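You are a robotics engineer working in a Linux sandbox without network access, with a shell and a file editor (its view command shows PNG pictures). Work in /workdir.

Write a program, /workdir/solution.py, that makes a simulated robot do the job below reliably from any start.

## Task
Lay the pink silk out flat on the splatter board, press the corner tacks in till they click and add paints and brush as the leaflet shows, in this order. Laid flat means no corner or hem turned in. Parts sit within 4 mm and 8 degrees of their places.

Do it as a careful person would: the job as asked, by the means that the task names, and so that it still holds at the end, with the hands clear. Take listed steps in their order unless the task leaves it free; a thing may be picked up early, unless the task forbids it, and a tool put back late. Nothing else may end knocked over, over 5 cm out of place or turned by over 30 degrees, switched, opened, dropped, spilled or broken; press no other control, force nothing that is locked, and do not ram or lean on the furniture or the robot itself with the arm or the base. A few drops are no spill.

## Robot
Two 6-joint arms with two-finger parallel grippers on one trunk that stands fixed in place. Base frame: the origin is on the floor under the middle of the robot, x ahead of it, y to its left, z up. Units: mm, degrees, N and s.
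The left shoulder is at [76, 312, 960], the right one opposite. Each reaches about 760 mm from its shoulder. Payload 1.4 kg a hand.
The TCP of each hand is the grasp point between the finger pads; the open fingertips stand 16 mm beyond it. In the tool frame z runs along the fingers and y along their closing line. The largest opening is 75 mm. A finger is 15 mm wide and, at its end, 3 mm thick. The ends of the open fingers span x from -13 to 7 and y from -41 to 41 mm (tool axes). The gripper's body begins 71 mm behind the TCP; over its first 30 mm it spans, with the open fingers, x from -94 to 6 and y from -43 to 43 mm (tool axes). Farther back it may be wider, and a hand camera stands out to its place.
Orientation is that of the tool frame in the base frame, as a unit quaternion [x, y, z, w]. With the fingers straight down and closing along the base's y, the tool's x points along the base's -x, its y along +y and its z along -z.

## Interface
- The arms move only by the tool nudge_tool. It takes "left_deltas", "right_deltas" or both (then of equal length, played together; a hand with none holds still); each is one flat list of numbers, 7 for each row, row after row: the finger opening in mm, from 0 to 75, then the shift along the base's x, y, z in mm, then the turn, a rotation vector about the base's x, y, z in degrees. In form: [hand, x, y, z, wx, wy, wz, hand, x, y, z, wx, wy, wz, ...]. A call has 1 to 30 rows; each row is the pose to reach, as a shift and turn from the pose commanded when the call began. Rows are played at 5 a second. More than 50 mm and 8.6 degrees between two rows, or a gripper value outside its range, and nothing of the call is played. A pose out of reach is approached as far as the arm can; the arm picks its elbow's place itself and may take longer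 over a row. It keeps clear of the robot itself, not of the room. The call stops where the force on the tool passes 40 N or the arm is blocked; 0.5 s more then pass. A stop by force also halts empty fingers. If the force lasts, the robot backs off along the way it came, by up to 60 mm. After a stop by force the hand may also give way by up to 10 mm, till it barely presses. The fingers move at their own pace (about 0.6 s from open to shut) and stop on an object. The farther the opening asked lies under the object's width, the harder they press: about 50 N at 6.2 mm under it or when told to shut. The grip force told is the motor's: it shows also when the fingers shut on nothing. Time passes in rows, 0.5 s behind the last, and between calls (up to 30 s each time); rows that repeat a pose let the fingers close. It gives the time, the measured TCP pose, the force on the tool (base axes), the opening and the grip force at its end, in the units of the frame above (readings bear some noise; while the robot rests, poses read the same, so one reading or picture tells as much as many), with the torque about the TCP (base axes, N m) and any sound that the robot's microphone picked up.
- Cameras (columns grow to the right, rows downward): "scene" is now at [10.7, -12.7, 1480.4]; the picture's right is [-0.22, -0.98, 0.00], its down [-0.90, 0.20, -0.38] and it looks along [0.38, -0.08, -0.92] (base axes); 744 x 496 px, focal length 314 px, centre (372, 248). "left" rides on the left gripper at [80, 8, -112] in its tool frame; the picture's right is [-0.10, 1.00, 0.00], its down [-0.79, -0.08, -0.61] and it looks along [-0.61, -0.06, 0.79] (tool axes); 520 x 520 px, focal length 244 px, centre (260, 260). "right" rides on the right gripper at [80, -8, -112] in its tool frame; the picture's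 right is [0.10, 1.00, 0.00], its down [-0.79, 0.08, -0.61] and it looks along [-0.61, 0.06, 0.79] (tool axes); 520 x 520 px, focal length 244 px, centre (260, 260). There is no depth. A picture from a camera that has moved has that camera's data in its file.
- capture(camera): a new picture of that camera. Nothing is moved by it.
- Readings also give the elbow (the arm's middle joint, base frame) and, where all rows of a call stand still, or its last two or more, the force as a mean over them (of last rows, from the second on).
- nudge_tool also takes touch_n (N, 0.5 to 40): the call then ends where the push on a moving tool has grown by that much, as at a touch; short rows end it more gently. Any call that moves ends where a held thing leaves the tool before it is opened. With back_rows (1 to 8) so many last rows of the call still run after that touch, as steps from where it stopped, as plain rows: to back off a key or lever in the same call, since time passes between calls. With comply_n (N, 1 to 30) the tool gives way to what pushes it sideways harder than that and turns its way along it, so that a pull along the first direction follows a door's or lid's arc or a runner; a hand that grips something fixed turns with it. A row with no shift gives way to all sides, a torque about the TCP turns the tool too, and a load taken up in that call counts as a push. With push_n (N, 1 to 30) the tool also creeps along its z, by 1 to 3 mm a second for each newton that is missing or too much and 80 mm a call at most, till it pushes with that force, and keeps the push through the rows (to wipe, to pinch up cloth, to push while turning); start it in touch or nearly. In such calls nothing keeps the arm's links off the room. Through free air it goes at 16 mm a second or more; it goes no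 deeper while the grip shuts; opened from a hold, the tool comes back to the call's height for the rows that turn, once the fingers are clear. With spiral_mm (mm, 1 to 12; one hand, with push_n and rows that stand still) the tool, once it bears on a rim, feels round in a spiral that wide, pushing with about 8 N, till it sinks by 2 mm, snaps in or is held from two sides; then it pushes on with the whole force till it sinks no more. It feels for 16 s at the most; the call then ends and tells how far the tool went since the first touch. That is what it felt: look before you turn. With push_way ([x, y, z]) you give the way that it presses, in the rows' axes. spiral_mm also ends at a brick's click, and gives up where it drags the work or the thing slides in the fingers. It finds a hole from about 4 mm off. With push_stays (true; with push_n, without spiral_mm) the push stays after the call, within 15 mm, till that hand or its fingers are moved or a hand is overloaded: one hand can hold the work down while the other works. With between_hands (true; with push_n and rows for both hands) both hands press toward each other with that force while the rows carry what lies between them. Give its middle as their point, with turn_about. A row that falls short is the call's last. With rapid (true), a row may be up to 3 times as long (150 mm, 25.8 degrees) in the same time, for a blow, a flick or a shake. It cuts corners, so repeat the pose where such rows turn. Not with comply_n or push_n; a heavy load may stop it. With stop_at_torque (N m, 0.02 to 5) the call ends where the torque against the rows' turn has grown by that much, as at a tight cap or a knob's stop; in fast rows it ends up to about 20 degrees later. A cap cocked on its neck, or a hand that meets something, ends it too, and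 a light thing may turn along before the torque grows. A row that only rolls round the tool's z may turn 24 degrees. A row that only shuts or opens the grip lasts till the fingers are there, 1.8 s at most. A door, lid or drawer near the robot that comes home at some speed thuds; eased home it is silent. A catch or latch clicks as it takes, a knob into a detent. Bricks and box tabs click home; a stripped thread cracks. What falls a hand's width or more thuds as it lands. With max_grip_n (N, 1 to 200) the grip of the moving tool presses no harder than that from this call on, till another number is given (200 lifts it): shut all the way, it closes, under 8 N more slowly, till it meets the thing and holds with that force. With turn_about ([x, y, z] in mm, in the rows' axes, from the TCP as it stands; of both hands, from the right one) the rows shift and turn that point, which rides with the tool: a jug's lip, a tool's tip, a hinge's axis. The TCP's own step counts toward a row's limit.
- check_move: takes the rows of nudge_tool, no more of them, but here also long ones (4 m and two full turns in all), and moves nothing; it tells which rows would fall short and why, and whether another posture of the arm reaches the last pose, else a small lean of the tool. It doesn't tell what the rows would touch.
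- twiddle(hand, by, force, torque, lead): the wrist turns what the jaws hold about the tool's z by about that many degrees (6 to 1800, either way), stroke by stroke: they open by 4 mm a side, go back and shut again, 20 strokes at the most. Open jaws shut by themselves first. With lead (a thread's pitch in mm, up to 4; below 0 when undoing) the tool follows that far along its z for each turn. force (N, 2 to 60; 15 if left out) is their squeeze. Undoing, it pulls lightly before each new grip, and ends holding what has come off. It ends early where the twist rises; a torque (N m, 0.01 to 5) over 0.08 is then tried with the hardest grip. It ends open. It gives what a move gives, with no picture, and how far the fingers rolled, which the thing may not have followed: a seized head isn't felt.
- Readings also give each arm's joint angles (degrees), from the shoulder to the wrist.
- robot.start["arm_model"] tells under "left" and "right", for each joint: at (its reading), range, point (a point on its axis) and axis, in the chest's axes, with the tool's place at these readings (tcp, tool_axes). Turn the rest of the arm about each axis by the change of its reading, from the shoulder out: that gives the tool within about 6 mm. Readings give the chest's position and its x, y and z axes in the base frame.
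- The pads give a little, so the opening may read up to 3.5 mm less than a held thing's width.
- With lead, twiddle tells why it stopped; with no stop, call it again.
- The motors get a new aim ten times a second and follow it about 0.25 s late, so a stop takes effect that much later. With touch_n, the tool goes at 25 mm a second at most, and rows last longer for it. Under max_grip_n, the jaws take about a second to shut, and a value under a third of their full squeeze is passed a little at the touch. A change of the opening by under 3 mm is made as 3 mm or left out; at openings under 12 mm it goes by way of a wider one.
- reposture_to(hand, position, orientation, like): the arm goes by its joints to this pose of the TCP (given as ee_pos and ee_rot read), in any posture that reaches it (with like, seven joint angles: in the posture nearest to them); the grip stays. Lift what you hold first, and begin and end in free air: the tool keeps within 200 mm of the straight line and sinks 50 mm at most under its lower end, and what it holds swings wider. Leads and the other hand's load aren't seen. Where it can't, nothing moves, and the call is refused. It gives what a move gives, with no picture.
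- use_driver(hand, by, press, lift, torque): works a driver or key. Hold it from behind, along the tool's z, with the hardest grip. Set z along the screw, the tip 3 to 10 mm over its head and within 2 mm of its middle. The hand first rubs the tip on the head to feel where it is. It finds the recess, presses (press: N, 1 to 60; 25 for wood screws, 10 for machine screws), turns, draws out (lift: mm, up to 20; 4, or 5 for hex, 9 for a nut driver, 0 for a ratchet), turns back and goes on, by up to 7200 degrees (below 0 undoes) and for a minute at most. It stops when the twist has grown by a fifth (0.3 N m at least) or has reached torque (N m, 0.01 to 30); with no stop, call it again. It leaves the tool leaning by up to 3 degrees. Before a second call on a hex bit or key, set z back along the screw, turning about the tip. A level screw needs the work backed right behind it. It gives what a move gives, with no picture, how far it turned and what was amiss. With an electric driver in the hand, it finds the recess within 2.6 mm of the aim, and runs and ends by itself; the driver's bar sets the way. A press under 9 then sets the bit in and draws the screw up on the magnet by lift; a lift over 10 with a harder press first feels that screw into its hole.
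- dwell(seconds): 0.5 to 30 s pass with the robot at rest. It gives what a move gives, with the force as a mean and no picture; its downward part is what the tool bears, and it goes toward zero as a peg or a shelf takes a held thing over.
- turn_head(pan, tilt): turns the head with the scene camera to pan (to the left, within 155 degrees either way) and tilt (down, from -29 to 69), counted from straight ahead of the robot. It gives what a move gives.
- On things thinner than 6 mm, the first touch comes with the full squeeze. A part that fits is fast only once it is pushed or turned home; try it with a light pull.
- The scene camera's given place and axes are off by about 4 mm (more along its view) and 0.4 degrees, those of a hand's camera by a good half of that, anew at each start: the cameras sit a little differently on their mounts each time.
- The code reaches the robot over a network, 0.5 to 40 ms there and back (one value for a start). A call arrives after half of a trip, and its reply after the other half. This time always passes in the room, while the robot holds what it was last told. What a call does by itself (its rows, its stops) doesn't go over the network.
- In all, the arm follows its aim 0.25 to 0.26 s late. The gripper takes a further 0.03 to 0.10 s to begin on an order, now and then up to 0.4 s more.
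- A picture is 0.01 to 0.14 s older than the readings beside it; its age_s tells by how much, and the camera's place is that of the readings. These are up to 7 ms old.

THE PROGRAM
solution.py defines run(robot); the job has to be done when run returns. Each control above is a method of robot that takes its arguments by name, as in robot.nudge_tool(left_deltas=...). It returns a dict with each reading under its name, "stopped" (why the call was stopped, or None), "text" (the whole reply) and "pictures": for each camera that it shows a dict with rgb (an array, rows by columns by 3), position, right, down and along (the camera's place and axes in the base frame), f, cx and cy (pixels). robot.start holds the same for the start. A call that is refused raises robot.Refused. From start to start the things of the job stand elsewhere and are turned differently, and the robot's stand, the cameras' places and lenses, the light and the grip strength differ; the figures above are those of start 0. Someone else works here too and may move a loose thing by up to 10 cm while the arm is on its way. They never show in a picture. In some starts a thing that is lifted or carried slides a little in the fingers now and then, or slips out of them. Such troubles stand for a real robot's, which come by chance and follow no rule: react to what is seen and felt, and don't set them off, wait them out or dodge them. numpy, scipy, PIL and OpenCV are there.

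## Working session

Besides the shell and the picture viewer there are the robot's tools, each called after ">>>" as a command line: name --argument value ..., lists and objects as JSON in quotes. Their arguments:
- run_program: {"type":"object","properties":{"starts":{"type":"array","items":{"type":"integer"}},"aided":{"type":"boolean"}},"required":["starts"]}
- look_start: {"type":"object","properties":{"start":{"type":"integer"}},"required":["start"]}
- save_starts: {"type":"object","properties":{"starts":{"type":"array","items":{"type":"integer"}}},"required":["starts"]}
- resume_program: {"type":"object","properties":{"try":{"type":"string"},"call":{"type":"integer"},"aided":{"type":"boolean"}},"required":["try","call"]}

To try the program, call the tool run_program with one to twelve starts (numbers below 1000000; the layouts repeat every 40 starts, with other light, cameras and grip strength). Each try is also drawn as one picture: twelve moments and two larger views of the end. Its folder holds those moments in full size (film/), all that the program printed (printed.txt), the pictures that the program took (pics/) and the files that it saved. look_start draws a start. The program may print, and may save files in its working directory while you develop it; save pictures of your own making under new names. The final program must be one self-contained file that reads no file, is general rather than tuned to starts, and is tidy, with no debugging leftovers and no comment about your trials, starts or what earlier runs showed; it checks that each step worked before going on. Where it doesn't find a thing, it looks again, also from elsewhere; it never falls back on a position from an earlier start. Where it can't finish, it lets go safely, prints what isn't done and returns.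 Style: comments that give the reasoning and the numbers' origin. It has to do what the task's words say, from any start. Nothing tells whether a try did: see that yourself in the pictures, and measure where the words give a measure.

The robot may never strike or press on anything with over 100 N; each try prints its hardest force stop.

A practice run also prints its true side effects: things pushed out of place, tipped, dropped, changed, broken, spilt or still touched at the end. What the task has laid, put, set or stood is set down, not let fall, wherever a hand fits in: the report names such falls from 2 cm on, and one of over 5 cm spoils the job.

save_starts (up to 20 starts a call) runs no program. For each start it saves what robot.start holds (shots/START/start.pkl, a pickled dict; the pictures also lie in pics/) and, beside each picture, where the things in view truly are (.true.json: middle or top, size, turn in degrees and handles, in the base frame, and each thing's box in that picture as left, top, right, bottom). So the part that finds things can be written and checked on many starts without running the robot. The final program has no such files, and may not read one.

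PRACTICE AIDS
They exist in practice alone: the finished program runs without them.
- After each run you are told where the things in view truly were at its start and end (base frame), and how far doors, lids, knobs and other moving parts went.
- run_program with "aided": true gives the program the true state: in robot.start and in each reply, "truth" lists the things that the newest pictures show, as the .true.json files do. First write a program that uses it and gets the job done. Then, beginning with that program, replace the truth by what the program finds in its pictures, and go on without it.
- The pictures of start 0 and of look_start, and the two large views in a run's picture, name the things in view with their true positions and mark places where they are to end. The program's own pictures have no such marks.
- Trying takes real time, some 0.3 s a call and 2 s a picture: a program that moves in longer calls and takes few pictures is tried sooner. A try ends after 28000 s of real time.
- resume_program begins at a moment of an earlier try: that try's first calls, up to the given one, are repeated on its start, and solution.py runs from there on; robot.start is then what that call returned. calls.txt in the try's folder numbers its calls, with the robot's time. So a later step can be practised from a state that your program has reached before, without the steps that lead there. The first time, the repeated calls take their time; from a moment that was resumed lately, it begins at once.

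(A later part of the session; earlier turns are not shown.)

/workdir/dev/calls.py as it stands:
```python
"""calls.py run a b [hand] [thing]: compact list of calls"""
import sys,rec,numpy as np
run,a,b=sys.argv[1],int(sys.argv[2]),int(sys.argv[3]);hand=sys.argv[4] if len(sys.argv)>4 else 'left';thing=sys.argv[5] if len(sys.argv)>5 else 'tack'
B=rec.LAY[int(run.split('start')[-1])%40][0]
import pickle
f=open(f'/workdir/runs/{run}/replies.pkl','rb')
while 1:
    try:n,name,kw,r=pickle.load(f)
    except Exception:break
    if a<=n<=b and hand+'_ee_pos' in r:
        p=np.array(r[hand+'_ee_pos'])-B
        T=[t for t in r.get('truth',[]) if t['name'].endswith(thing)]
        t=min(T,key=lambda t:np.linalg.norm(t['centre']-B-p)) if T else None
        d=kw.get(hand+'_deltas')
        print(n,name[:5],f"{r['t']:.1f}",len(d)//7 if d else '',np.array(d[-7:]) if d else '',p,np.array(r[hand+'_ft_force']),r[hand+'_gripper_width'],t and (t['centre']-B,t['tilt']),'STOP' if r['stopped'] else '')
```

```bash
cd /workdir && cp dev/solution_043.py solution.py; dev/o '045*' 170 | grep -v -E 'found <(tack|brush|yellow|blue|red)|snap'
```

```text
== 045_start115
[42 72s] found <black pot [-171.4 472.2 -0.2] tilt 0@-88 q0.72 err [-1.4 -0.8 -0.2] t0>
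[46 82s] examined 2 <tack [-167.3 243.8 -5.9] tilt 42@167 q0.73 err [-1.3 -0.2 -3.9] t44> [-0.7 0.2 -3. ]
[46 82s] plan 121.34 right -60.0 [-6. 0. 12.5] [24. -204. -4.] [-0.3 0.5 0.8]
[63 113s] gripped 36.1 [-4.6 -0.1 2.5] <tack [-167.3 243.8 -5.9] tilt 42@167 q0.93 err [3.7 0.8 -2.9] t40>
 [65] stopped in row 4 (right hand): the held thing left the tool; the commanded pose is now the measured one stopped in row 4 (right hand): the held thing left the tool;
[65 116s] TROUBLE the right arm was stopped
[76 135s] examined 2 <tack [-188.2 235. 3.1] tilt 11@173 q0.97 err [1.8 0. 7.1] t114> [-20.9 -8.8 9. ]
[76 135s] plan inf left -70.0 [-21.6 0. 13.9] [-131. 95. 9.] [0. 0. 1.]
[76 135s] TROUBLE the left hand has no room to handle the tack
== 045_start155
[42 74s] found <black pot [-170.1 473. -0.3] tilt 0@-107 q0.68 err [-0.1 0. -0.3] t0>
[46 85s] examined 2 <tack [-165.7 244.1 -1.3] tilt 43@168 q0.77 err [0.3 0.1 0.7] t44> [0.6 0.2 1.3]
[46 85s] plan 77.52 left -60.0 [-6. 0. 12.5] [-36. 492. -4.] [-0.3 -0.5 0.8]
[49 98s] before pick <tack [-166.5 244.3 -1.3] tilt 43@168 q1.00 err [-0.5 0.3 0.7] t44> [-0.9 0. 0. ]
[59 106s] gripped 36.5 [-2. 0.7 -0.5] <tack [-166.5 244.3 -1.3] tilt 43@168 q0.95 err [0.5 -0.7 0.7] t43>
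[68 121s] held <tack [-37.7 490.3 41.5] tilt 35@-118 q0.63 err [0.3 -0.7 -2.5] t36> 36.5 2
[71 123s] held <tack [-36.8 491.5 7.9] tilt 35@-119 q0.71 err [0.2 0.5 -3.1] t35> 36.5 2
[80 131s] down [1.5 2.5 -2.6] [-2.4 -2.4 2. ] <tack [-34.4 494.6 -6.7] tilt 36@-120 q0.00 err [-0.4 -0.4 -2.7] t36>
[85 135s] end <tack [-36. 492. -4.] tilt 35@-120 q0.00 err [-3. -4. -0.] t35>
== 045_start195
[42 74s] found <black pot [-170.1 472.6 0.2] tilt 0@-125 q0.64 err [-0.1 -0.4 0.2] t0>
[46 84s] examined 2 <tack [-165.5 244. -0.8] tilt 43@168 q0.76 err [0.5 0. 1.2] t44> [0.8 0. 1.9]
[46 84s] plan 56.6 left -60.0 [-6. 0. 12.5] [-36. 492. -4.] [-0.3 -0.5 0.8]
[49 98s] before pick <tack [-166.5 244.4 -0.8] tilt 44@168 q1.00 err [-0.5 0.4 1.2] t44> [-0.8 0.3 0.1]
[57 105s] gripped 36.5 [0.6 -0.6 -0.2] <tack [-166.5 244.4 -0.8] tilt 44@168 q0.99 err [-0.5 0.4 1.2] t44>
[66 121s] held <tack [-33.2 491.9 45.4] tilt 35@-119 q0.72 err [-1.2 -1.1 -0.6] t36> 36.5 2
[69 123s] held <tack [-36.7 491.4 7.6] tilt 35@-119 q0.73 err [0.3 0.4 -0.4] t35> 36.5 2
[76 129s] down [3.3 2.7 -0.7] [-1.7 -0.7 6.1] <tack [-32.5 494.9 -4.8] tilt 36@-121 q0.00 err [-0.5 -0.1 -0.8] t36>
[81 133s] end <tack [-36. 492. -4.] tilt 35@-120 q0.00 err [-5. -3. -0.] t35>
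== 045_start35
[42 72s] found <black pot [-170.2 472.3 0.7] tilt 0@-152 q0.61 err [-0.2 -0.7 0.7] t0>
[46 82s] examined 2 <tack [-165.3 244.2 -0.1] tilt 44@168 q0.75 err [0.7 0.2 1.9] t44> [1. 0.2 2.4]
[46 82s] plan 45.54 left -65.0 [-6. 0. 12.5] [-36. 492. -4.] [-0.3 -0.5 0.8]
[49 95s] before pick <tack [-166.4 244.6 -0.3] tilt 43@167 q0.99 err [-0.4 0.6 1.7] t44> [-1.3 0.3 -0.3]
[52 97s] before pick <tack [-166.6 244.5 -0.4] tilt 43@168 q1.00 err [-0.6 0.5 1.6] t44> [-0.2 -0. -0.2]
[56 101s] gripped 36.3 [-0.6 0. 1. ] <tack [-166.6 244.5 -0.4] tilt 43@168 q0.98 err [-0.6 0.5 1.6] t45>
[65 117s] held <tack [-33.8 491.5 44.2] tilt 37@-119 q0.75 err [-0.8 -0.5 -0.8] t38> 36.3 2
[68 118s] held <tack [-36.1 490.8 8.8] tilt 35@-119 q0.74 err [-0.1 -0.2 -0.2] t36> 36.3 2
[75 124s] down [2. 2.4 -0.3] [-0.1 -1.8 1.9] <tack [-33.8 494.6 -4.3] tilt 36@-121 q0.00 err [0.2 0.6 -1.3] t37>
[80 128s] end <tack [-36. 492. -4.] tilt 35@-120 q0.00 err [-5. -2. -0.] t35>
== 045_start515
[42 74s] found <black pot [-170.3 473.7 -0.7] tilt 0@69 q0.57 err [-0.3 0.7 -0.7] t0>
[46 84s] examined 2 <tack [-165.2 244.1 -0.1] tilt 43@168 q0.76 err [0.8 0.1 1.9] t44> [1.1 0.4 2.8]
[46 84s] plan 43.34 left -65.0 [-6. 0. 12.5] [-36. 492. -4.] [-0.3 -0.5 0.8]
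[49 98s] before pick <tack [-166.2 244.7 -0.2] tilt 43@168 q0.97 err [-0.2 0.7 1.8] t44> [-1. 0.7 -0.1]
[57 104s] gripped 36.4 [0.1 0. 0.3] <tack [-166.2 244.7 -0.2] tilt 43@168 q0.77 err [0.8 -0.3 1.8] t43>
[66 120s] held <tack [-33.9 493.9 45.4] tilt 35@-117 q0.72 err [0.1 -1.1 -1.6] t36> 36.4 2
[69 122s] held <tack [-36.2 491.8 6.9] tilt 35@-120 q0.72 err [0.8 -0.2 -2.1] t35> 36.4 2
[77 129s] down [0.9 1.8 -2.1] [0.2 -0.2 3.6] <tack [-35. 494. -6.2] tilt 36@-120 q0.00 err [1. -0. -2.2] t36>
[82 133s] end <tack [-36. 492. -4.] tilt 35@-120 q0.00 err [-4. -1. -0.] t35>
== 045_start75
[42 72s] found <black pot [-170. 473.6 -0.6] tilt 0@-101 q0.67 err [-0. 0.6 -0.6] t0>
[46 86s] examined 2 <tack [-166. 244.1 -2.5] tilt 42@168 q0.81 err [-0. 0.1 -0.5] t44> [0.3 0.5 0.5]
[46 86s] plan 118.43 left -60.0 [-6. 0. 12.5] [96. 384. -4.] [-0.3 -0.5 0.8]
[49 99s] before pick <tack [-166.4 243.9 -2.5] tilt 42@168 q0.97 err [-0.4 -0.1 -0.5] t44> [-0.4 -0.2 0.1]
[56 105s] gripped 36.4 [-0.7 0.5 1.1] <tack [-166.4 243.9 -2.5] tilt 42@168 q0.79 err [-0.4 -0.1 -0.5] t44>
[65 119s] held <tack [100.2 386.6 42.3] tilt 38@-119 q0.71 err [0.2 -0.4 -4.7] t38> 36.4 2
[68 121s] held <tack [96.5 384.2 9.5] tilt 35@-120 q0.59 err [0.5 -0.8 -2.5] t36> 36.4 2
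[76 128s] down [-1.1 1.6 -0.5] [-2.3 -0.4 0.2] <tack [94.9 385.8 -4.6] tilt 35@-119 q0.00 err [0.9 -0.2 -2.6] t36>
[81 132s] end <tack [96. 384. -4.] tilt 35@-120 q0.00 err [6. -3. 19.] t0>
```

```bash
cd /workdir/dev && python3 calls.py 045_start75 72 81 left tack; python3 pic.py a 045_start75 3 0.8 70-81; cd ..; for k in "found" "examined 2"; do grep -h -E "\] $k <tack" runs/0[34]*/out.txt | python3 -c "
import sys,re,numpy as np
A=[]
for l in sys.stdin:
    m=re.search(r'err \[(.*?)\] t(\d+)',l)
    if m:A.append(list(map(float,m[1].split()))+[int(m[2])])
A=np.array(A);A=A[abs(A[:,:2]).max(1)<10]
for s in (A[:,3]<15,(A[:,3]>15)&(A[:,3]<60),A[:,3]>60):
  if s.any():print(s.sum(),np.percentile(A[s,2],(0,3,10,50,90,97,100)).round(1))
"; done
```

```text
72 nudge 124.9 1 [ 0.  -3.7 -0.4  2.5  0.6  0.6  0.1] [ 93.2 385.1   9.1] [ 2.8  1.8 -0.8] 36.4 (array([ 93., 384.,  -2.]), 35) 
73 nudge 125.7 1 [ 0.   1.8  3.6  4.7  0.1 -0.1  0.5] [ 91.9 386.4  10.9] [ 0.1 -0.9 -0.3] 36.4 (array([ 92., 384.,   0.]), 35) 
74 nudge 126.8 3 [ 0.   2.2  0.4  5.8  0.3 -0.8 -0.9] [ 94.4 387.1  15.2] [ 0.6 -0.2 -1.5] 36.4 (array([ 95., 385.,   4.]), 36) 
75 nudge 127.5 1 [  0.   -4.   -3.3 -12.3  -0.2   1.2   0.2] [ 94.6 386.9  10.9] [-1.6  0.1 -0.1] 36.4 (array([ 95., 385.,   1.]), 36) 
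76 nudge 128.2 1 [ 0.  -0.1  1.9 -6.1  0.7  0.2 -0.7] [ 93.4 387.8   8.4] [-2.3 -0.4  0.2] 36.4 (array([ 94., 386.,  -2.]), 36) 
77 nudge 129.1 2 [ 0.   2.2  0.4 10.3  0.1 -0.7  0.1] [ 94.2 387.9  11.2] [-1.1 -0.7 -0.4] 36.4 (array([ 94., 387.,   0.]), 36) 
78 nudge 130.1 1 [56.4  0.   0.   0.   0.   0.   0. ] [ 94.2 388.1  11. ] [0.6 0.8 0. ] 56.4 (array([ 91., 387., -18.]), 0) 
79 nudge 131.2 3 [56.4 -0.5  5.9 30.6  0.2 -0.4  0.3] [ 92.7 389.9  38.3] [ 1.4 -0.1 -0.6] 56.4 (array([ 91., 387., -23.]), 0) 
80 nudge 131.9 1 [56.4 -2.4  1.9 24.7  0.1  0.  -0. ] [ 90.8 391.7  63.2] [ 0.2 -0.5 -0.6] 56.4 (array([ 90., 387., -23.]), 0) 
207 [-13.1  -0.9  -0.4   0.6   1.5   2.1   9.2]
103 [-2.2 -1.3 -0.9 -0.2  0.6  0.9  1.2]
8 [-1.1 -1.  -0.9  0.   1.7  2.2  2.5]
137 [-2.5 -1.1 -0.3  0.7  1.5  2.   3.1]
88 [-3.9 -0.8 -0.5  0.1  0.9  1.5  1.9]
6 [-0.7 -0.5 -0.1  0.9  4.4  6.3  7.1]
```

View /workdir/v/a.png

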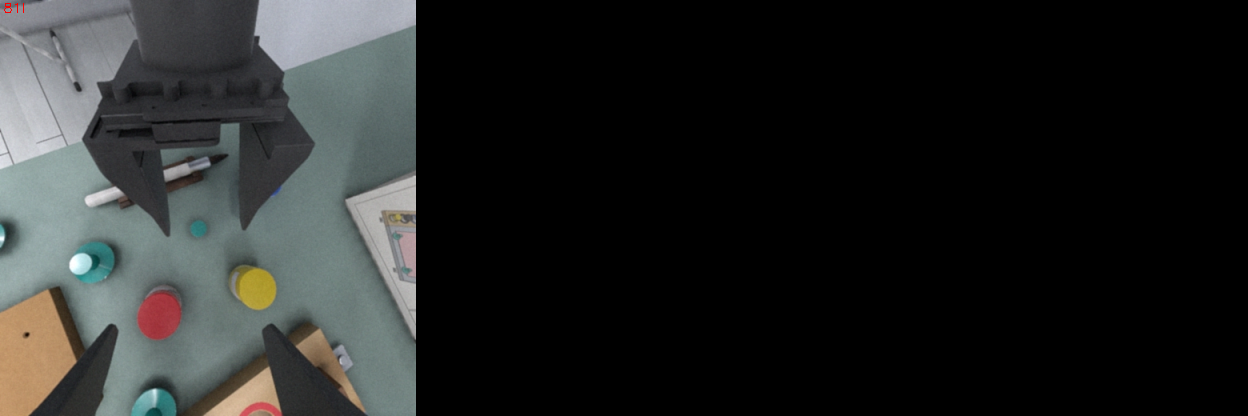

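```bash
cd /workdir/dev && python3 calls.py 044_start515 360 369 left tack; python3 calls.py 044_start408 316 333 left tack;  cd ..; grep -l "out of reach" runs/0[34]*/out.txt | while read f; do echo $f $(grep -c "out of reach" $f); done; grep -h "pressed" runs/04[14]*/out.txt | awk '{print $4}' | sort -n | uniq -c; grep -h "pressed" runs/0[34]*/out.txt | grep False | cut -c1-150
```

```text
360 nudge 542.0 3 [  0.   -2.2   5.7 -22.    1.8   0.5  -0. ] [-132.4  -96.8   36.6] [-0.7  0.2  0.5] 15.5 (array([-131.,  -95.,   11.]), 1) 
361 nudge 542.7 1 [ 0.  -0.8 -0.2 -5.5  0.1 -0.3 -0.1] [-132.1  -96.9   34.3] [ 0.2 -2.3  5.1] 15.5 (array([-131.,  -95.,    9.]), 1) 
362 nudge 543.9 3 [  0.   -1.2  10.4 -20.2   2.7   0.1  -0. ] [-133.6  -96.8   32.9] [-0.3  1.1  8.8] 15.5 (array([-131.,  -95.,    9.]), 1) 
363 nudge 545.0 3 [  0.   -2.9   2.3 -11.3   1.1  -0.   -0.4] [-134.6  -97.1   32.2] [-0.2  0.1 11.1] 15.5 (array([-131.,  -95.,    9.]), 1) 
364 nudge 545.8 3 [  0.    0.7   9.4 -11.6   1.8   0.3   0.7] [-134.6  -97.1   32.1] [-0.8  1.6 11.8] 15.5 (array([-131.,  -95.,    9.]), 1) 
365 nudge 546.5 2 [ 0.   0.3  1.3 -3.9  0.3  0.3  0.4] [-134.6  -97.1   32.2] [-1.2  0.8 10.8] 15.5 (array([-131.,  -95.,    9.]), 1) 
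366 nudge 547.3 1 [35.6  0.   0.   0.   0.   0.   0. ] [-134.2  -95.6   24.3] [-0.6  0.2  1.1] 35.5 (array([-131.,  -95.,    8.]), 0) STOP
367 nudge 548.7 4 [35.6  3.9 -1.  38.2 -1.2 -0.7 -0. ] [-132.5  -93.1   49.8] [ 0.7  0.7 -1.7] 35.5 (array([-131.,  -95.,    8.]), 0) 
368 nudge 549.7 2 [35.6 -0.9  0.6 25.2 -0.1  0.3 -0. ] [-131.5  -92.9   76.2] [-0.5  1.4 -0.5] 35.5 (array([-131.,  -95.,    8.]), 0) 
316 nudge 449.0 1 [ 0.  -3.4  4.3 -8.9  0.2  1.   0.2] [-135.8   94.7   41.5] [ 0.3  0.3 -0.4] 15.5 (array([-133.,   96.,   23.]), 2) 
317 nudge 449.8 1 [ 0.   4.6 -2.   0.7 -0.1 -0.2  0.4] [-131.1   92.9   42.8] [-1.9  1.   0.5] 15.5 (array([-128.,   94.,   24.]), 2) 
318 nudge 450.5 1 [ 0.  -4.9  2.  -2.1  0.3  0.9  0.2] [-134.    95.1   40.3] [ 0.  -0.2  0.4] 15.5 (array([-131.,   96.,   22.]), 2) 
319 nudge 451.6 3 [  0.    1.7  -2.6 -12.3   0.1  -1.6  -1.1] [-134.4   93.1   33. ] [-0.6  0.1  1.3] 15.5 (array([-130.,   95.,   15.]), 2) 
320 nudge 452.6 2 [ 0.  -3.5  2.5 -7.   0.6  0.2 -0.5] [-134.9   93.    30.7] [0.1 0.5 5.9] 15.5 (array([-131.,   95.,   13.]), 2) 
321 nudge 453.7 3 [  0.    3.    5.7 -15.8   2.   -2.4  -1.5] [-134.7   93.7   28.9] [-1.4  0.8 10.2] 15.5 (array([-131.,   95.,   13.]), 2) 
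322 nudge 454.9 3 [  0.    5.4   2.4 -11.7   0.4  -2.   -0.4] [-133.4   94.    27.8] [-4.9  0.6 12.4] 15.5 (array([-131.,   95.,   13.]), 2) 
323 nudge 456.0 3 [  0.   -1.1   5.4 -10.3   1.2  -0.8  -0.5] [-132.9   94.3   26.6] [-2.1 -0.6 17.1] 15.5 (array([-131.,   95.,   13.]), 2) 
324 nudge 457.1 3 [ 0.   1.7  3.6 -9.5  1.  -1.3 -0.6] [-132.6   95.1   26.2] [-3.2 -1.1 19.2] 15.5 (array([-131.,   95.,   13.]), 2) 
325 nudge 458.3 3 [ 0.   4.1  2.  -7.8  0.9 -1.6 -0.6] [-132.6   95.    25.4] [-8.6  0.8 22.8] 15.5 (array([-131.,   95.,   13.]), 2) 
326 nudge 459.4 3 [  0.   -1.3   3.2 -10.5   1.   -1.3  -0.9] [-133.1   94.8   24.8] [-5.8 -0.6 26.2] 15.5 (array([-131.,   95.,   13.]), 2) 
327 nudge 460.5 3 [ 0.   0.8  2.1 -8.8  1.  -1.4 -0.9] [-133.9   94.    23.9] [-5.1  0.  28.3] 15.5 (array([-131.,   95.,   12.]), 2) 
328 nudge 461.7 3 [ 0.   4.3  5.4 -9.   1.  -1.4  0. ] [-133.1   95.    23.1] [-7.1  0.  30.1] 15.5 (array([-131.,   95.,   12.]), 2) 
329 nudge 462.8 3 [ 0.   4.   2.4 -8.5  0.9 -1.6 -0.5] [-133.    95.5   21.9] [-8.8  0.7 34.2] 15.5 (array([-131.,   95.,   12.]), 2) 
330 nudge 464.4 3 [ 0.   3.9  2.5 -8.8  0.9 -1.6 -0.5] [-138.9   92.5   36.7] [0.9 0.9 6.8] 15.5 (array([-135.,   95.,   19.]), 3) STOP
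331 nudge 465.4 2 [ 0.   1.2 -0.2 -1.8 -0.3  0.1  0.2] [-138.4   93.1   35.9] [-2.   2.   5.6] 15.5 (array([-135.,   95.,   19.]), 3) 
332 nudge 466.3 1 [35.6  0.   0.   0.   0.   0.   0. ] [-138.8   94.6   35. ] [-0.8  1.5  5.6] 35.3 (array([-131.,   93.,   19.]), 16) 
333 nudge 467.4 3 [35.6 13.5  8.3 25.2  0.2 -1.  -0.6] [-123.7  103.6   37.7] [-0.5  0.  -1.9] 35.5 (array([-131.,   95.,    9.]), 0) 
runs/031_start48/out.txt 2
runs/031_start54/out.txt 3
runs/031_start62/out.txt 2
runs/031_start63/out.txt 2
runs/031_start73/out.txt 1
runs/031_start75/out.txt 1
runs/034_start115/out.txt 2
runs/034_start176/out.txt 2
runs/034_start66/out.txt 2
runs/041_start90/out.txt 4
runs/044_start404/out.txt 2
runs/044_start414/out.txt 2
runs/044_start515/out.txt 2
      9 12
     57 15
     13 18
      1 36
[434 603s] pressed 30 [-2.3 -0.6 31.1] False <tack [-128.7   96.4    1.3] tilt 2@-157 q0.00 err [ 2.3  0.4 -7.7] t0>
[265 377s] pressed 15 [ 1.  -1.2 11.9] False <tack [-132.7  -94.6    6.5] tilt 0@-142 q0.00 err [-1.7  0.4 -2.5] t0>
[534 818s] pressed 12 [ 0.3 -0.5 12.8] False <tack [-132.   -94.1    6.8] tilt 0@-95 q0.00 err [-1.   0.9 -2.2] t0>
[430 635s] pressed 15 [-1.   1.5 11. ] False <tack [-131.1  -94.1    7.4] tilt 0@-89 q0.00 err [-0.1  0.9 -1.6] t1>
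[330 464s] pressed 36 [0.9 0.9 6.8] False <tack [-137.7   94.1   17.4] tilt 4@-15 q0.00 err [-2.7 -0.9 -1.6] t3>
[364 546s] pressed 15 [-0.8  1.6 11.8] False <tack [-131.5  -94.1    6.1] tilt 0@-87 q0.00 err [-0.5  0.9 -2.9] t1>
```

```bash
cd /workdir && ls dev dev/src && wc -l dev/src/*.py solution.py && cmp solution.py dev/solution_043.py && echo same && diff -r dev/src dev/src_043 | head -150
```

```text
dev:
__pycache__
ba.py
before.py
build.sh
cal.pkl
cal2.pkl
calls.py
cols.py
ed.py
ends.py
errs.pkl
exp_carry.py
exp_guard.py
exp_lay.py
exp_lay2.py
final.sh
fit.py
fric.py
guard.py
held
held.py
joints.py
k.py
kin0.py
layouts.pkl
lost.pkl
mk_held.py
mk_lost.py
mk_surveys.py
mont.py
o
old_35.py
old_60_spread.py
old_views.pkl
old_views.py
pic.py
rec.py
rect.py
scene_poses.pkl
sk.py
sol.py
solution_033.py
solution_043.py
src
src_031
src_033
src_043
stub_35.py
stub_full.py
stub_nosilk.py
stub_resume.py
survey.py
surveys
t1.py
t2.py
t_252.py
t_35.py
t_black.py
t_black2.py
t_black3.py
t_cal.py
t_cal2.py
t_end.py
t_find.py
t_find2.py
t_fit.py
t_glare.py
t_held.py
t_mc.py
t_mc2.py
t_plan.py
t_silk.py
t_stiff.py
t_surv.py
t_x.py
t_y.py
tackaxes.pkl
tips.py
trk.py

dev/src:
10_geometry.py
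20_board.py
30_parts.py
35_silk_sight.py
40_arm.py
50_room.py
55_robot.py
60_silk.py
70_assembly.py
80_job.py
   196 dev/src/10_geometry.py
   298 dev/src/20_board.py
   289 dev/src/30_parts.py
    89 dev/src/35_silk_sight.py
   344 dev/src/40_arm.py
   283 dev/src/50_room.py
   110 dev/src/55_robot.py
   173 dev/src/60_silk.py
   364 dev/src/70_assembly.py
    21 dev/src/80_job.py
  2142 solution.py
  4309 total
same
diff -r dev/src/20_board.py dev/src_043/20_board.py
4c4
< TABLE, TABLE_EDGE = -20.0, -215.0
---
> TABLE = -20.0
18,20c18
<     # A black lid that mirrors the lamp gets as light as 120, but lacks the green of the table in shade.
<     "black": lambda r, b, light, burnt: (np.maximum(ramp(light + 50 * ramp(r + b, -0.13, -0.22), 110, 75),
<                                                     0.6 * ramp(light + 90 * ramp(r + b, -0.06, -0.18), 145, 125)),
---
>     "black": lambda r, b, light, burnt: (ramp(light + 50 * ramp(r + b, -0.13, -0.22), 110, 75),
diff -r dev/src/30_parts.py dev/src_043/30_parts.py
8,9c8,9
<     The fingers always close across the axis. Each hold gives the height at which they do, that point's place in
<     the tool frame, the width there, the angles that they may make with the axis, and how poor a hold it is.
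---
>     The fingers always close across the axis. Each hold gives the height at which they do, how far past the TCP
>     that point sits, the width there, the angles that they may make with the axis, and how poor a hold it is.
21c21
< # The very ends of the fingers, or their corners, hold less well, but get at a part that lies low or hemmed in.
---
> # The very ends of the fingers hold less well, but get at a part that lies low.
23,25c23,24
<              [(37, (0, 0, 6), 16.6, range(-70, 116, 5), 0), (37, (0, 0, 11.5), 16.6, range(-80, 121, 10), 12),
<               (14, (0, 0, 9), 37.4, ANY_LEAN[::2], 15), (14, (0, 0, 12), 37.4, ANY_LEAN[::2], 25),
<               (14, (-6, 0, 12.5), 37.4, range(-75, -45, 5), 30)])
---
>              [(37, 6, 16.6, range(-70, 116, 5), 0), (37, 11.5, 16.6, range(-80, 121, 10), 12),
>               (14, 9, 37.4, ANY_LEAN[::2], 15), (14, 12, 37.4, ANY_LEAN[::2], 25)])
29,30c28
<             [(29, (0, 0, 4), 36, ANY_LEAN, 0), (31, (0, 0, 11), 36, ANY_LEAN, 0.7),
<              (35, (0, 0, 11), 36, (58, 60, 62, 64), 3)], label=(5, 27))
---
>             [(29, 4, 36, ANY_LEAN, 0), (31, 11, 36, ANY_LEAN, 0.7), (35, 11, 36, (58, 60, 62, 64), 3)], label=(5, 27))
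33c31
<               [(height, (0, 0, 12), 12, [lean for lean in ANY_LEAN if abs(lean) > 40], 0) for height in (60, 75, 90)],
---
>               [(height, 12, 12, [lean for lean in ANY_LEAN if abs(lean) > 40], 0) for height in (60, 75, 90)],
57c55
<         return min(self.shape.holds, key=lambda hold: norm(self.foot + hold[0] * self.axis - hold[1]))[2]
---
>         return min(self.shape.holds, key=lambda hold: norm(self.foot + hold[0] * self.axis - hold[1] * UP))[2]
283,285c281
<         new = all(norm(part.centre - other.centre) > 20 for other in kept)
<         # Past the table's near edge, the robot's dark feet show on the floor.
<         if new and part.quality > PLAIN and part.centre[0] > TABLE_EDGE:
---
>         if part.quality > PLAIN and all(norm(part.centre - other.centre) > 20 for other in kept):
diff -r dev/src/50_room.py dev/src_043/50_room.py
35c35
<     for height, spot, _, leans, cost in part.shape.holds:
---
>     for height, depth, _, leans, cost in part.shape.holds:
38c38
<             yield part.at(spot - height * axis, axis), cost + abs(lean - 10) / 40 + (lean < 0)
---
>             yield part.at(depth * UP - height * axis, axis), cost + abs(lean - 10) / 40 + (lean < 0)
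106,107c106,107
<         hidden = np.any([(self.plate.distance(view.on_level(uv, level)) < 6) & (view.p[2] > level)
<                          for level in self.plate.centre[2] + self.plate.half[2] * vec(-1, 0, 1)], 0)
---
>         top = self.plate.corners()[:, 2].max()
>         hidden = (self.plate.distance(view.on_level(uv, top)) < 6) & (view.p[2] > top)
```

```bash
cd /workdir && cat dev/src/70_assembly.py
```

```text
# ------------------------------------------------- tacks, paints and brush

# Places that between them show the table beside the wooden strip, and others for the rest of the work area.
SURVEY = ((-130, 290), (-120, 450), (30, 450), (180, 370), (40, 300))
WIDER_SURVEY = ((-100, 140), (80, 120), (80, -90), (-80, -90))
# Newtons on a tack, step by step, so that it gets no more than it needs. Push fits take up to about 25,
# and the joints' friction swallows up to 10 more.
PRESSES = (8, 12, 15, 18, 21, 24, 27, 30, 33, 36)
# Newtons on the tack block and on a tack that is wedged in it. Half of the first would tip the block.
HOLD_DOWN, PULL = 24.0, 8.0
# Twice round a circle of 1 mm radius, from its middle and back there.
STIRRING = heading(np.arange(0, 721, 45)) * np.minimum(np.hanning(17) * 3, 1)[:, None]
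# A part that has slid in the fingers may read this much off its width, as a tack's neck is thinner than its head.
SLID = 7.0
# So many goes at one seat are enough to try both hands and several grasps.
ROUNDS = 8
# Within each step of the leaflet, the far seats come first, so that no hand has to reach over what is done.
GOALS = ([Part(TACK, "teal", HOLES[k] - SEAT_DEPTH[TACK] * UP) for k in ((1, -1), (-1, -1), (1, 1), (-1, 1))] +
         [Part(POT, colour, well - SEAT_DEPTH[POT] * UP) for colour, well in reversed(WELLS.items())] +
         [Part(BRUSH, "white", HOLDER - SEAT_DEPTH[BRUSH] * UP)])


def without_ring(goal, view):
    """A pot's ring has its colour and might pass for its outline."""
    view = copy(view)
    view.free = view.free.copy()
    if goal.shape is POT:
        view.hide(WELLS[goal.colour] + RING * heading(np.arange(0, 360, 15)), 1)
    return view


def is_seated(goal, views):
    """Whether the views show the part in its seat, within the task's 4 mm and 8 degrees."""
    # From straight above, nothing of a pot shows outside its ring; with the ring in sight, the fit has to be better.
    for least, shown in ((PLAIN, [without_ring(goal, view) for view in views]), (0.6, views)):
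        seen = goal.fit(shown, 3, 4, (5, 3, 2))
        log("seated", seen)
        if seen.quality > least and norm(seen.centre - goal.centre) < 4 and angle_between(seen.axis, UP) < 8:
            return True
    return False


class Assembly:
    """Finding the small parts and putting them in their seats."""

    def __init__(self, robot):
        self.robot, self.room = robot, robot.room
        self.surveys = 0
        self.taken = None  # the part that was last picked up, as it lay, and the axes of the hand that took it

    def survey(self):
        """Look over the table and note all loose parts. Later surveys look from other sides, and on the board too."""
        robot, room = self.robot, self.room
        twist = (0, 30, -30)[self.surveys % 3]
        for arm in robot.arms:
            robot.park(arm)
        views = [robot.overview()]
        for aim in WIDER_SURVEY if self.surveys else ():
            views += robot.look_at(robot.right, vec(*aim, 0), 280, twist, 10, twist)
        robot.park(robot.right)
        for aim in SURVEY:
            views += robot.look_at(robot.left, vec(*aim, TABLE), 260, twist, 5, twist)
        room.chart(views)
        known = room.loose + room.placed
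        for goal in room.placed + self.missing()[:1] if self.surveys else ():
            if goal not in room.placed or not is_seated(goal, views):
                views += self.check_seat(goal)
        self.surveys += 1
        kinds = [(TACK, "teal"), (BRUSH, "white")] + [(POT, colour) for colour in WELLS]
        found = [part for shape, colour in kinds for part in self.loose_parts(views, shape, colour)]
        # What does not show at all may still be where it was, so the arms keep clear of that place.
        names = [part.name for part in found]
        room.loose = found + [copy(part) for part in known if part.name not in names and not self.is_placed(part)]
        for part in found:
            log("found", part)
            if part.shape is BRUSH:
                room.note_rest(part)

    def close_views(self, part):
        """Views from two sides, by the nearer hand."""
        robot = self.robot
        arm = self.room.nearer(part)
        robot.park(self.room.other(arm))
        return [view for side in (-40, 40) for view in robot.look_at(arm, part.centre, 230, side, 10)]

    def check_seat(self, goal):
        """Settle from close by whether a seat has its part. Gives the views."""
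        views, placed = self.close_views(goal), self.room.placed
        seated = is_seated(goal, views)
        if goal in placed and views and not seated:
            placed.remove(goal)
            self.room.loose.append(goal)
        # No picture tells whether a tack has clicked.
        elif goal not in placed and seated and goal.shape is not TACK:
            placed.append(goal)
        log("seat checked", goal.name, len(views), seated)
        return views

    def is_placed(self, part):
        # Seen from one side only, a seated tack may be put 30 mm off along the line of sight.
        return any(norm(part.centre - done.centre) < (36 if part.name == done.name else 25)
                   for done in self.room.placed)

    def loose_parts(self, views, shape, colour):
        return [part for part in find_parts(views, shape, colour) if not self.is_placed(part)] if views else []

    def examine(self, part):
        """Look at a loose part closely and bring its place up to date."""
        views = self.close_views(part)
        seen = min(self.loose_parts(views, part.shape, part.colour), default=None,
                   key=lambda other: norm(other.centre - part.centre))
        log("examined", len(views), seen, seen and seen.centre - part.centre)
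        others = [other for other in self.room.loose if other is not part and other.name == part.name]
        if not seen or any(norm(seen.centre - other.centre) < 30 for other in others):
            raise Trouble(f"the {part.name} is no longer where it was")
        if seen.shape is POT and seen.axis[2] < 0.25:
            seen = max(seen, seen.at(2 * seen.centre - seen.foot, -seen.axis), key=lambda pot: pot.seam(views))
        part.foot, part.axis = seen.foot, seen.axis

    def check_grip(self, arm, held, slack=SLID):
        # The pads give, so the opening reads about 1.5 mm under the part's width.
        if arm.width < 3 or abs(arm.width + 1.5 - held.girth) > slack:
            raise Trouble(f"the {held.name} is not properly in the fingers")

    def pick(self, arm, part, held):
        robot, room = self.robot, self.room
        robot.park(room.other(arm))
        p, R = self.pose_for(arm, held, part)
        arm.opening = held.girth + GAPE
        robot.travel(arm, arm.joints(p + HOVER * away(R), R))
        # Two looks on the way down: the part may have been moved, and the last millimetre counts.
        for height, within in ((HOVER, 3), (22, 1)):
            arm.settle(p + height * away(R), R, within)
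            view = robot.look(arm)
            for other in room.loose + room.placed:
                if norm(other.centre - view.p) < norm(part.centre - view.p) - 20:
                    view.hide(np.vstack(other.pieces), 3)
            if view.sees(np.vstack(part.pieces)).mean() < 0.2:
                continue  # a pot or the robot's plate is in the way; the grip will tell
            seen = part.fit([view], (8, 8, 1), 2 if part.shape is TACK else (0.5, 0.5, 2))
            log("before pick", seen, seen.foot - part.foot)
            if seen.quality < PLAIN - 0.1:  # so close and aslant, glints take more of the silhouette
                raise Trouble(f"the {part.name} is no longer where it was")
            # One picture tells the way to a part well, but a pixel of its width is 3 mm of its distance.
            ray = unit(seen.centre - view.p)
            farther = ray @ (seen.centre - part.centre)
            part.foot, part.axis = seen.foot + ray * (np.clip(farther, -2, 2) - farther), seen.axis
            p, R = nearest_hold(held, part, R)
        arm.move(p, R, step=8)
        arm.settle(p, R, 1)
        if part.stuck:
            # It comes free with a jerk, which a hard grip would pass on to the arm.
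            arm.grip(0, most=3)
            raise Trouble(f"the {part.name} is stuck in the table")
        wedged = room.is_wedged(part) and self.hold_block(room.other(arm), part)
        arm.grip(0)
        log("gripped", arm.width, arm.pose()[0] - p, part)
        self.check_grip(arm, held, 4.0)
        room.loose.remove(part)
        arm.held, self.taken = part.seen_from(*arm.pose()), (part, R)
        if wedged:
            self.work_loose(arm)
        else:
            # Straight up until a pin is out of its hole, or the brush out of its notches.
            arm.move(p + 16 * UP, R, step=6)
        arm.move(p + HOVER * away(R), R, step=15)
        self.check_grip(arm, arm.held)

    def hold_block(self, arm, part):
        """The light block would come up with a tack that sticks in it. True if this hand now holds it down."""
        (block,) = self.room.block
        spots = block.centre + grid(*[np.linspace(-0.75, 0.75, 7)] * 2, [1]) * block.half @ block.axes.T
        # Held between the tack and its own middle, the block does not tip.
        for spot in sorted(spots, key=lambda spot: norm(spot - (block.centre + part.foot) / 2)):
            cost, R = self.room.handiest(arm, [spot], alone=False)
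            if cost < 5 * REGRIP:
                log("hold block", spot, cost, angle_between(R[:, 2], -UP), (part.foot - block.centre) @ block.axes)
                self.robot.press_on(arm, spot, R, 0, HOLD_DOWN)
                return True
        return False

    def work_loose(self, arm):
        """Stir the held tack under a pull till the block lets it go, and take the other hand off that."""
        robot, (p, R), rise = self.robot, arm.pose(), 0.0
        arm.touching = True
        # The head creeps in the fingers as the pin does in the wood, so after 18 mm it is gripped anew.
        for radius in np.minimum(np.linspace(2.5, 6, 45), 3.5):
            arm.push = PULL * UP
            arm.follow(arm.joints(p + rise * UP + radius * STIRRING, R))
            rise = arm.pose()[0][2] - p[2]
            log("rise", rise, arm.force, arm.held.moved(*arm.pose()))
            if rise > 18:
                break
        robot.ease(arm)
        # Once the pin is out, the soft arm springs up by 25 mm or more.
        if rise < 25:
            self.release(arm)
        robot.lift(self.room.other(arm))
        robot.park(self.room.other(arm))
        arm.touching = False
        if not arm.held:
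            raise Trouble("the tack sticks in its block")

    def pose_for(self, arm, held, place):
        cost, p, R = self.room.best_pose(arm, held, place, ignore=place, ask=True)
        if cost == np.inf:
            raise Trouble(f"the {arm.name} hand has no room to handle the {held.name}")
        return p, R

    def sight_held(self, arm, goal, watcher):
        """Measure how the part sits in the fingers. Its own hand's camera can't tell depth; the watcher's can."""
        self.check_grip(arm, arm.held)
        views = [without_ring(goal, self.robot.look(hand)) for hand in (arm, watcher) if hand]
        seen = arm.held.moved(*arm.pose()).fit_in_hand(views)
        log("held", seen, arm.width, len(views))
        if seen.quality > PLAIN:
            arm.held = seen.seen_from(*arm.pose())

    def lower(self, arm, goal, depth):
        """Let the part down into a seat of this depth. False if it is held up on the way."""
        p, R = nearest_hold(arm.held, goal, arm.pose()[1])
        for height in (7, 3):
            arm.move(p + (depth + height) * UP, R, step=3)
        arm.settle(vec(*p[:2], arm.pose()[0][2] - 0.5), R, 1.5)
        arm.touching = True
        # The arm gives about 1 mm to the newton, so stages of 8 mm press on a rim only lightly.
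        for height in np.linspace(depth, 0, int(depth / 8) + 2)[1:]:
            arm.push = -2 * UP
            arm.follow(arm.line(p + height * UP, R, step=3))  # a stop at the touch is no mishap
            for radius in (2, 3.5, 0):
                lag = arm.pose()[0][2] - p[2] - height
                if lag < 3:
                    break
                if not radius:
                    return False
                # Friction can hold it on the seat's bevel; stirring lets it slide in.
                log("stir", height, lag, arm.held.moved(*arm.pose()))
                arm.push = -4 * UP
                arm.follow(arm.joints(p + (height + lag - 3) * UP + radius * STIRRING, R))
                arm.follow(arm.line(p + height * UP, R, step=3))
        log("down", arm.pose()[0] - p, arm.force, arm.held.moved(*arm.pose()))
        return True

    def place(self, arm, goal):
        """Carry the held part to a seat or stopover and set it down, still holding it. Gives the hand that watches."""
        robot, room = self.robot, self.room
        mouth = HOLDER[2] if norm((goal.foot - HOLDER)[:2]) < 5 else ground(goal.foot)
        depth = max(mouth - goal.foot[2], 0)
        above = goal.at(goal.foot + depth * UP, goal.axis)
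        p, R = nearest_hold(arm.held, above, self.pose_for(arm, arm.held, goal)[1])
        robot.travel(arm, arm.joints(p + (HOVER - depth) * UP, R))
        self.check_grip(arm, arm.held)
        watcher = room.other(arm)
        if not robot.look_at(watcher, above.foot + 25 * UP, 240, 0, 45):
            watcher = None
        self.sight_held(arm, goal, watcher)
        for _ in range(4):
            p, R = nearest_hold(arm.held, above, R)
            arm.move(p + 12 * UP, R, step=10)
            arm.touching = False
            self.sight_held(arm, goal, watcher)
            p, R = nearest_hold(arm.held, above, R)
            arm.move(p + 5 * UP, R, step=4)
            arm.settle(p + 2 * UP, R)
            if self.lower(arm, goal, depth):
                self.check_grip(arm, arm.held)
                return watcher
            arm.push = 0 * UP
        arm.move(p + 12 * UP, R, step=10)
        raise Trouble(f"the {goal.name} does not go into its seat")

    def press_home(self, arm, clicks):
        """Press the held tack, harder and harder, until more than so many clicks have been heard."""
        (x, y, _), R = arm.pose()
        for force in PRESSES:
            arm.push = -force * UP
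            whole = arm.follow(np.tile(arm.joints(vec(x, y, arm.pose()[0][2] - 1), R), (3, 1)))
            if arm.link.clicks > clicks or not whole:
                break
        log("pressed", force, arm.force, arm.link.clicks > clicks, arm.held.moved(*arm.pose()))

    def release(self, arm):
        self.robot.ease(arm)
        p, R = arm.pose()
        arm.grip(arm.held.girth + GAPE)
        # The fingers slip off a standing brush sideways, and off anything else upward.
        out = -R[:, 2] if arm.held.shape is BRUSH else away(R)
        arm.held = None
        arm.move(p + 25 * out, R, step=10)
        arm.touching = False
        arm.move(p + HOVER * out, R)

    def bring(self, goal):
        """One go at getting such a part into its seat, by way of stopovers if need be."""
        robot, room = self.robot, self.room
        parts = [part for part in room.loose if part.name == goal.name]
        if not parts:
            raise Trouble(f"no loose {goal.name} is to be seen")
        # One that lies on the seat has to be used, or it would be in the way.
        parts = [part for part in parts if norm(part.centre - goal.centre) < 45] or parts
        part = parts[0] if len(parts) == 1 else min(parts, key=lambda one: room.plan(one, goal)[0] - 10 * one.quality)
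        for _ in range(4):
            self.examine(part)
            cost, arm, held, place = room.plan(part, goal)
            log("plan", cost, arm.name, atan2(-held.axis[0], -held.axis[2]), place.centre, place.axis)
            if cost == np.inf:
                break
            room.tried.append((arm, held, part.centre))
            self.pick(arm, part, held)
            clicks = robot.link.clicks
            watcher = self.place(arm, place)
            if place is goal and goal.shape is TACK:
                self.press_home(arm, clicks)
            self.release(arm)
            part = place.at(place.foot, place.axis)
            room.loose.append(part)
            if place is goal:
                home = goal.shape is not TACK or robot.link.clicks > clicks
                if not home or not is_seated(goal, [robot.look(hand) for hand in (arm, watcher) if hand]):
                    raise Trouble(f"the {goal.name} is not home in its seat")
                room.loose.remove(part)
                return
        raise Trouble(f"no hand can take the {goal.name} to its place")

    def recover(self):
        """Put back what a hand still holds where it was taken, and get the hands clear."""
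        robot = self.robot
        for arm in robot.arms:
            if arm.held and arm.width > 3:
                p, R = nearest_hold(arm.held, *self.taken)
                if norm(arm.pose()[0] - p) > HOVER + 5:
                    robot.lift(arm)
                    robot.park(self.room.other(arm))
                    robot.travel(arm, arm.joints(p + HOVER * away(R), R))
                arm.move(p + 16 * UP, R, step=15)
                arm.follow(arm.line(p + UP, R, step=4))
                self.release(arm)
            arm.held = None
        robot.withdraw()

    def missing(self):
        return [goal for goal in GOALS if goal not in self.room.placed]

    def assemble(self, laying):
        """Seat the parts in turn. A last survey has to show that they and the silk are all still in place."""
        rounds, last = [], Trouble("a part does not stay in its seat")
        while rounds.count(len(self.missing())) < ROUNDS:
            rounds.append(len(self.missing()))
            try:
                self.recover()
                self.survey()
                laying.keep()
                if not self.missing():
                    return
                for goal in self.missing():
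                    self.bring(goal)
                    self.room.placed.append(goal)
            except Trouble as trouble:
                log("TROUBLE", trouble)
                last = trouble
        self.recover()
        raise last
```

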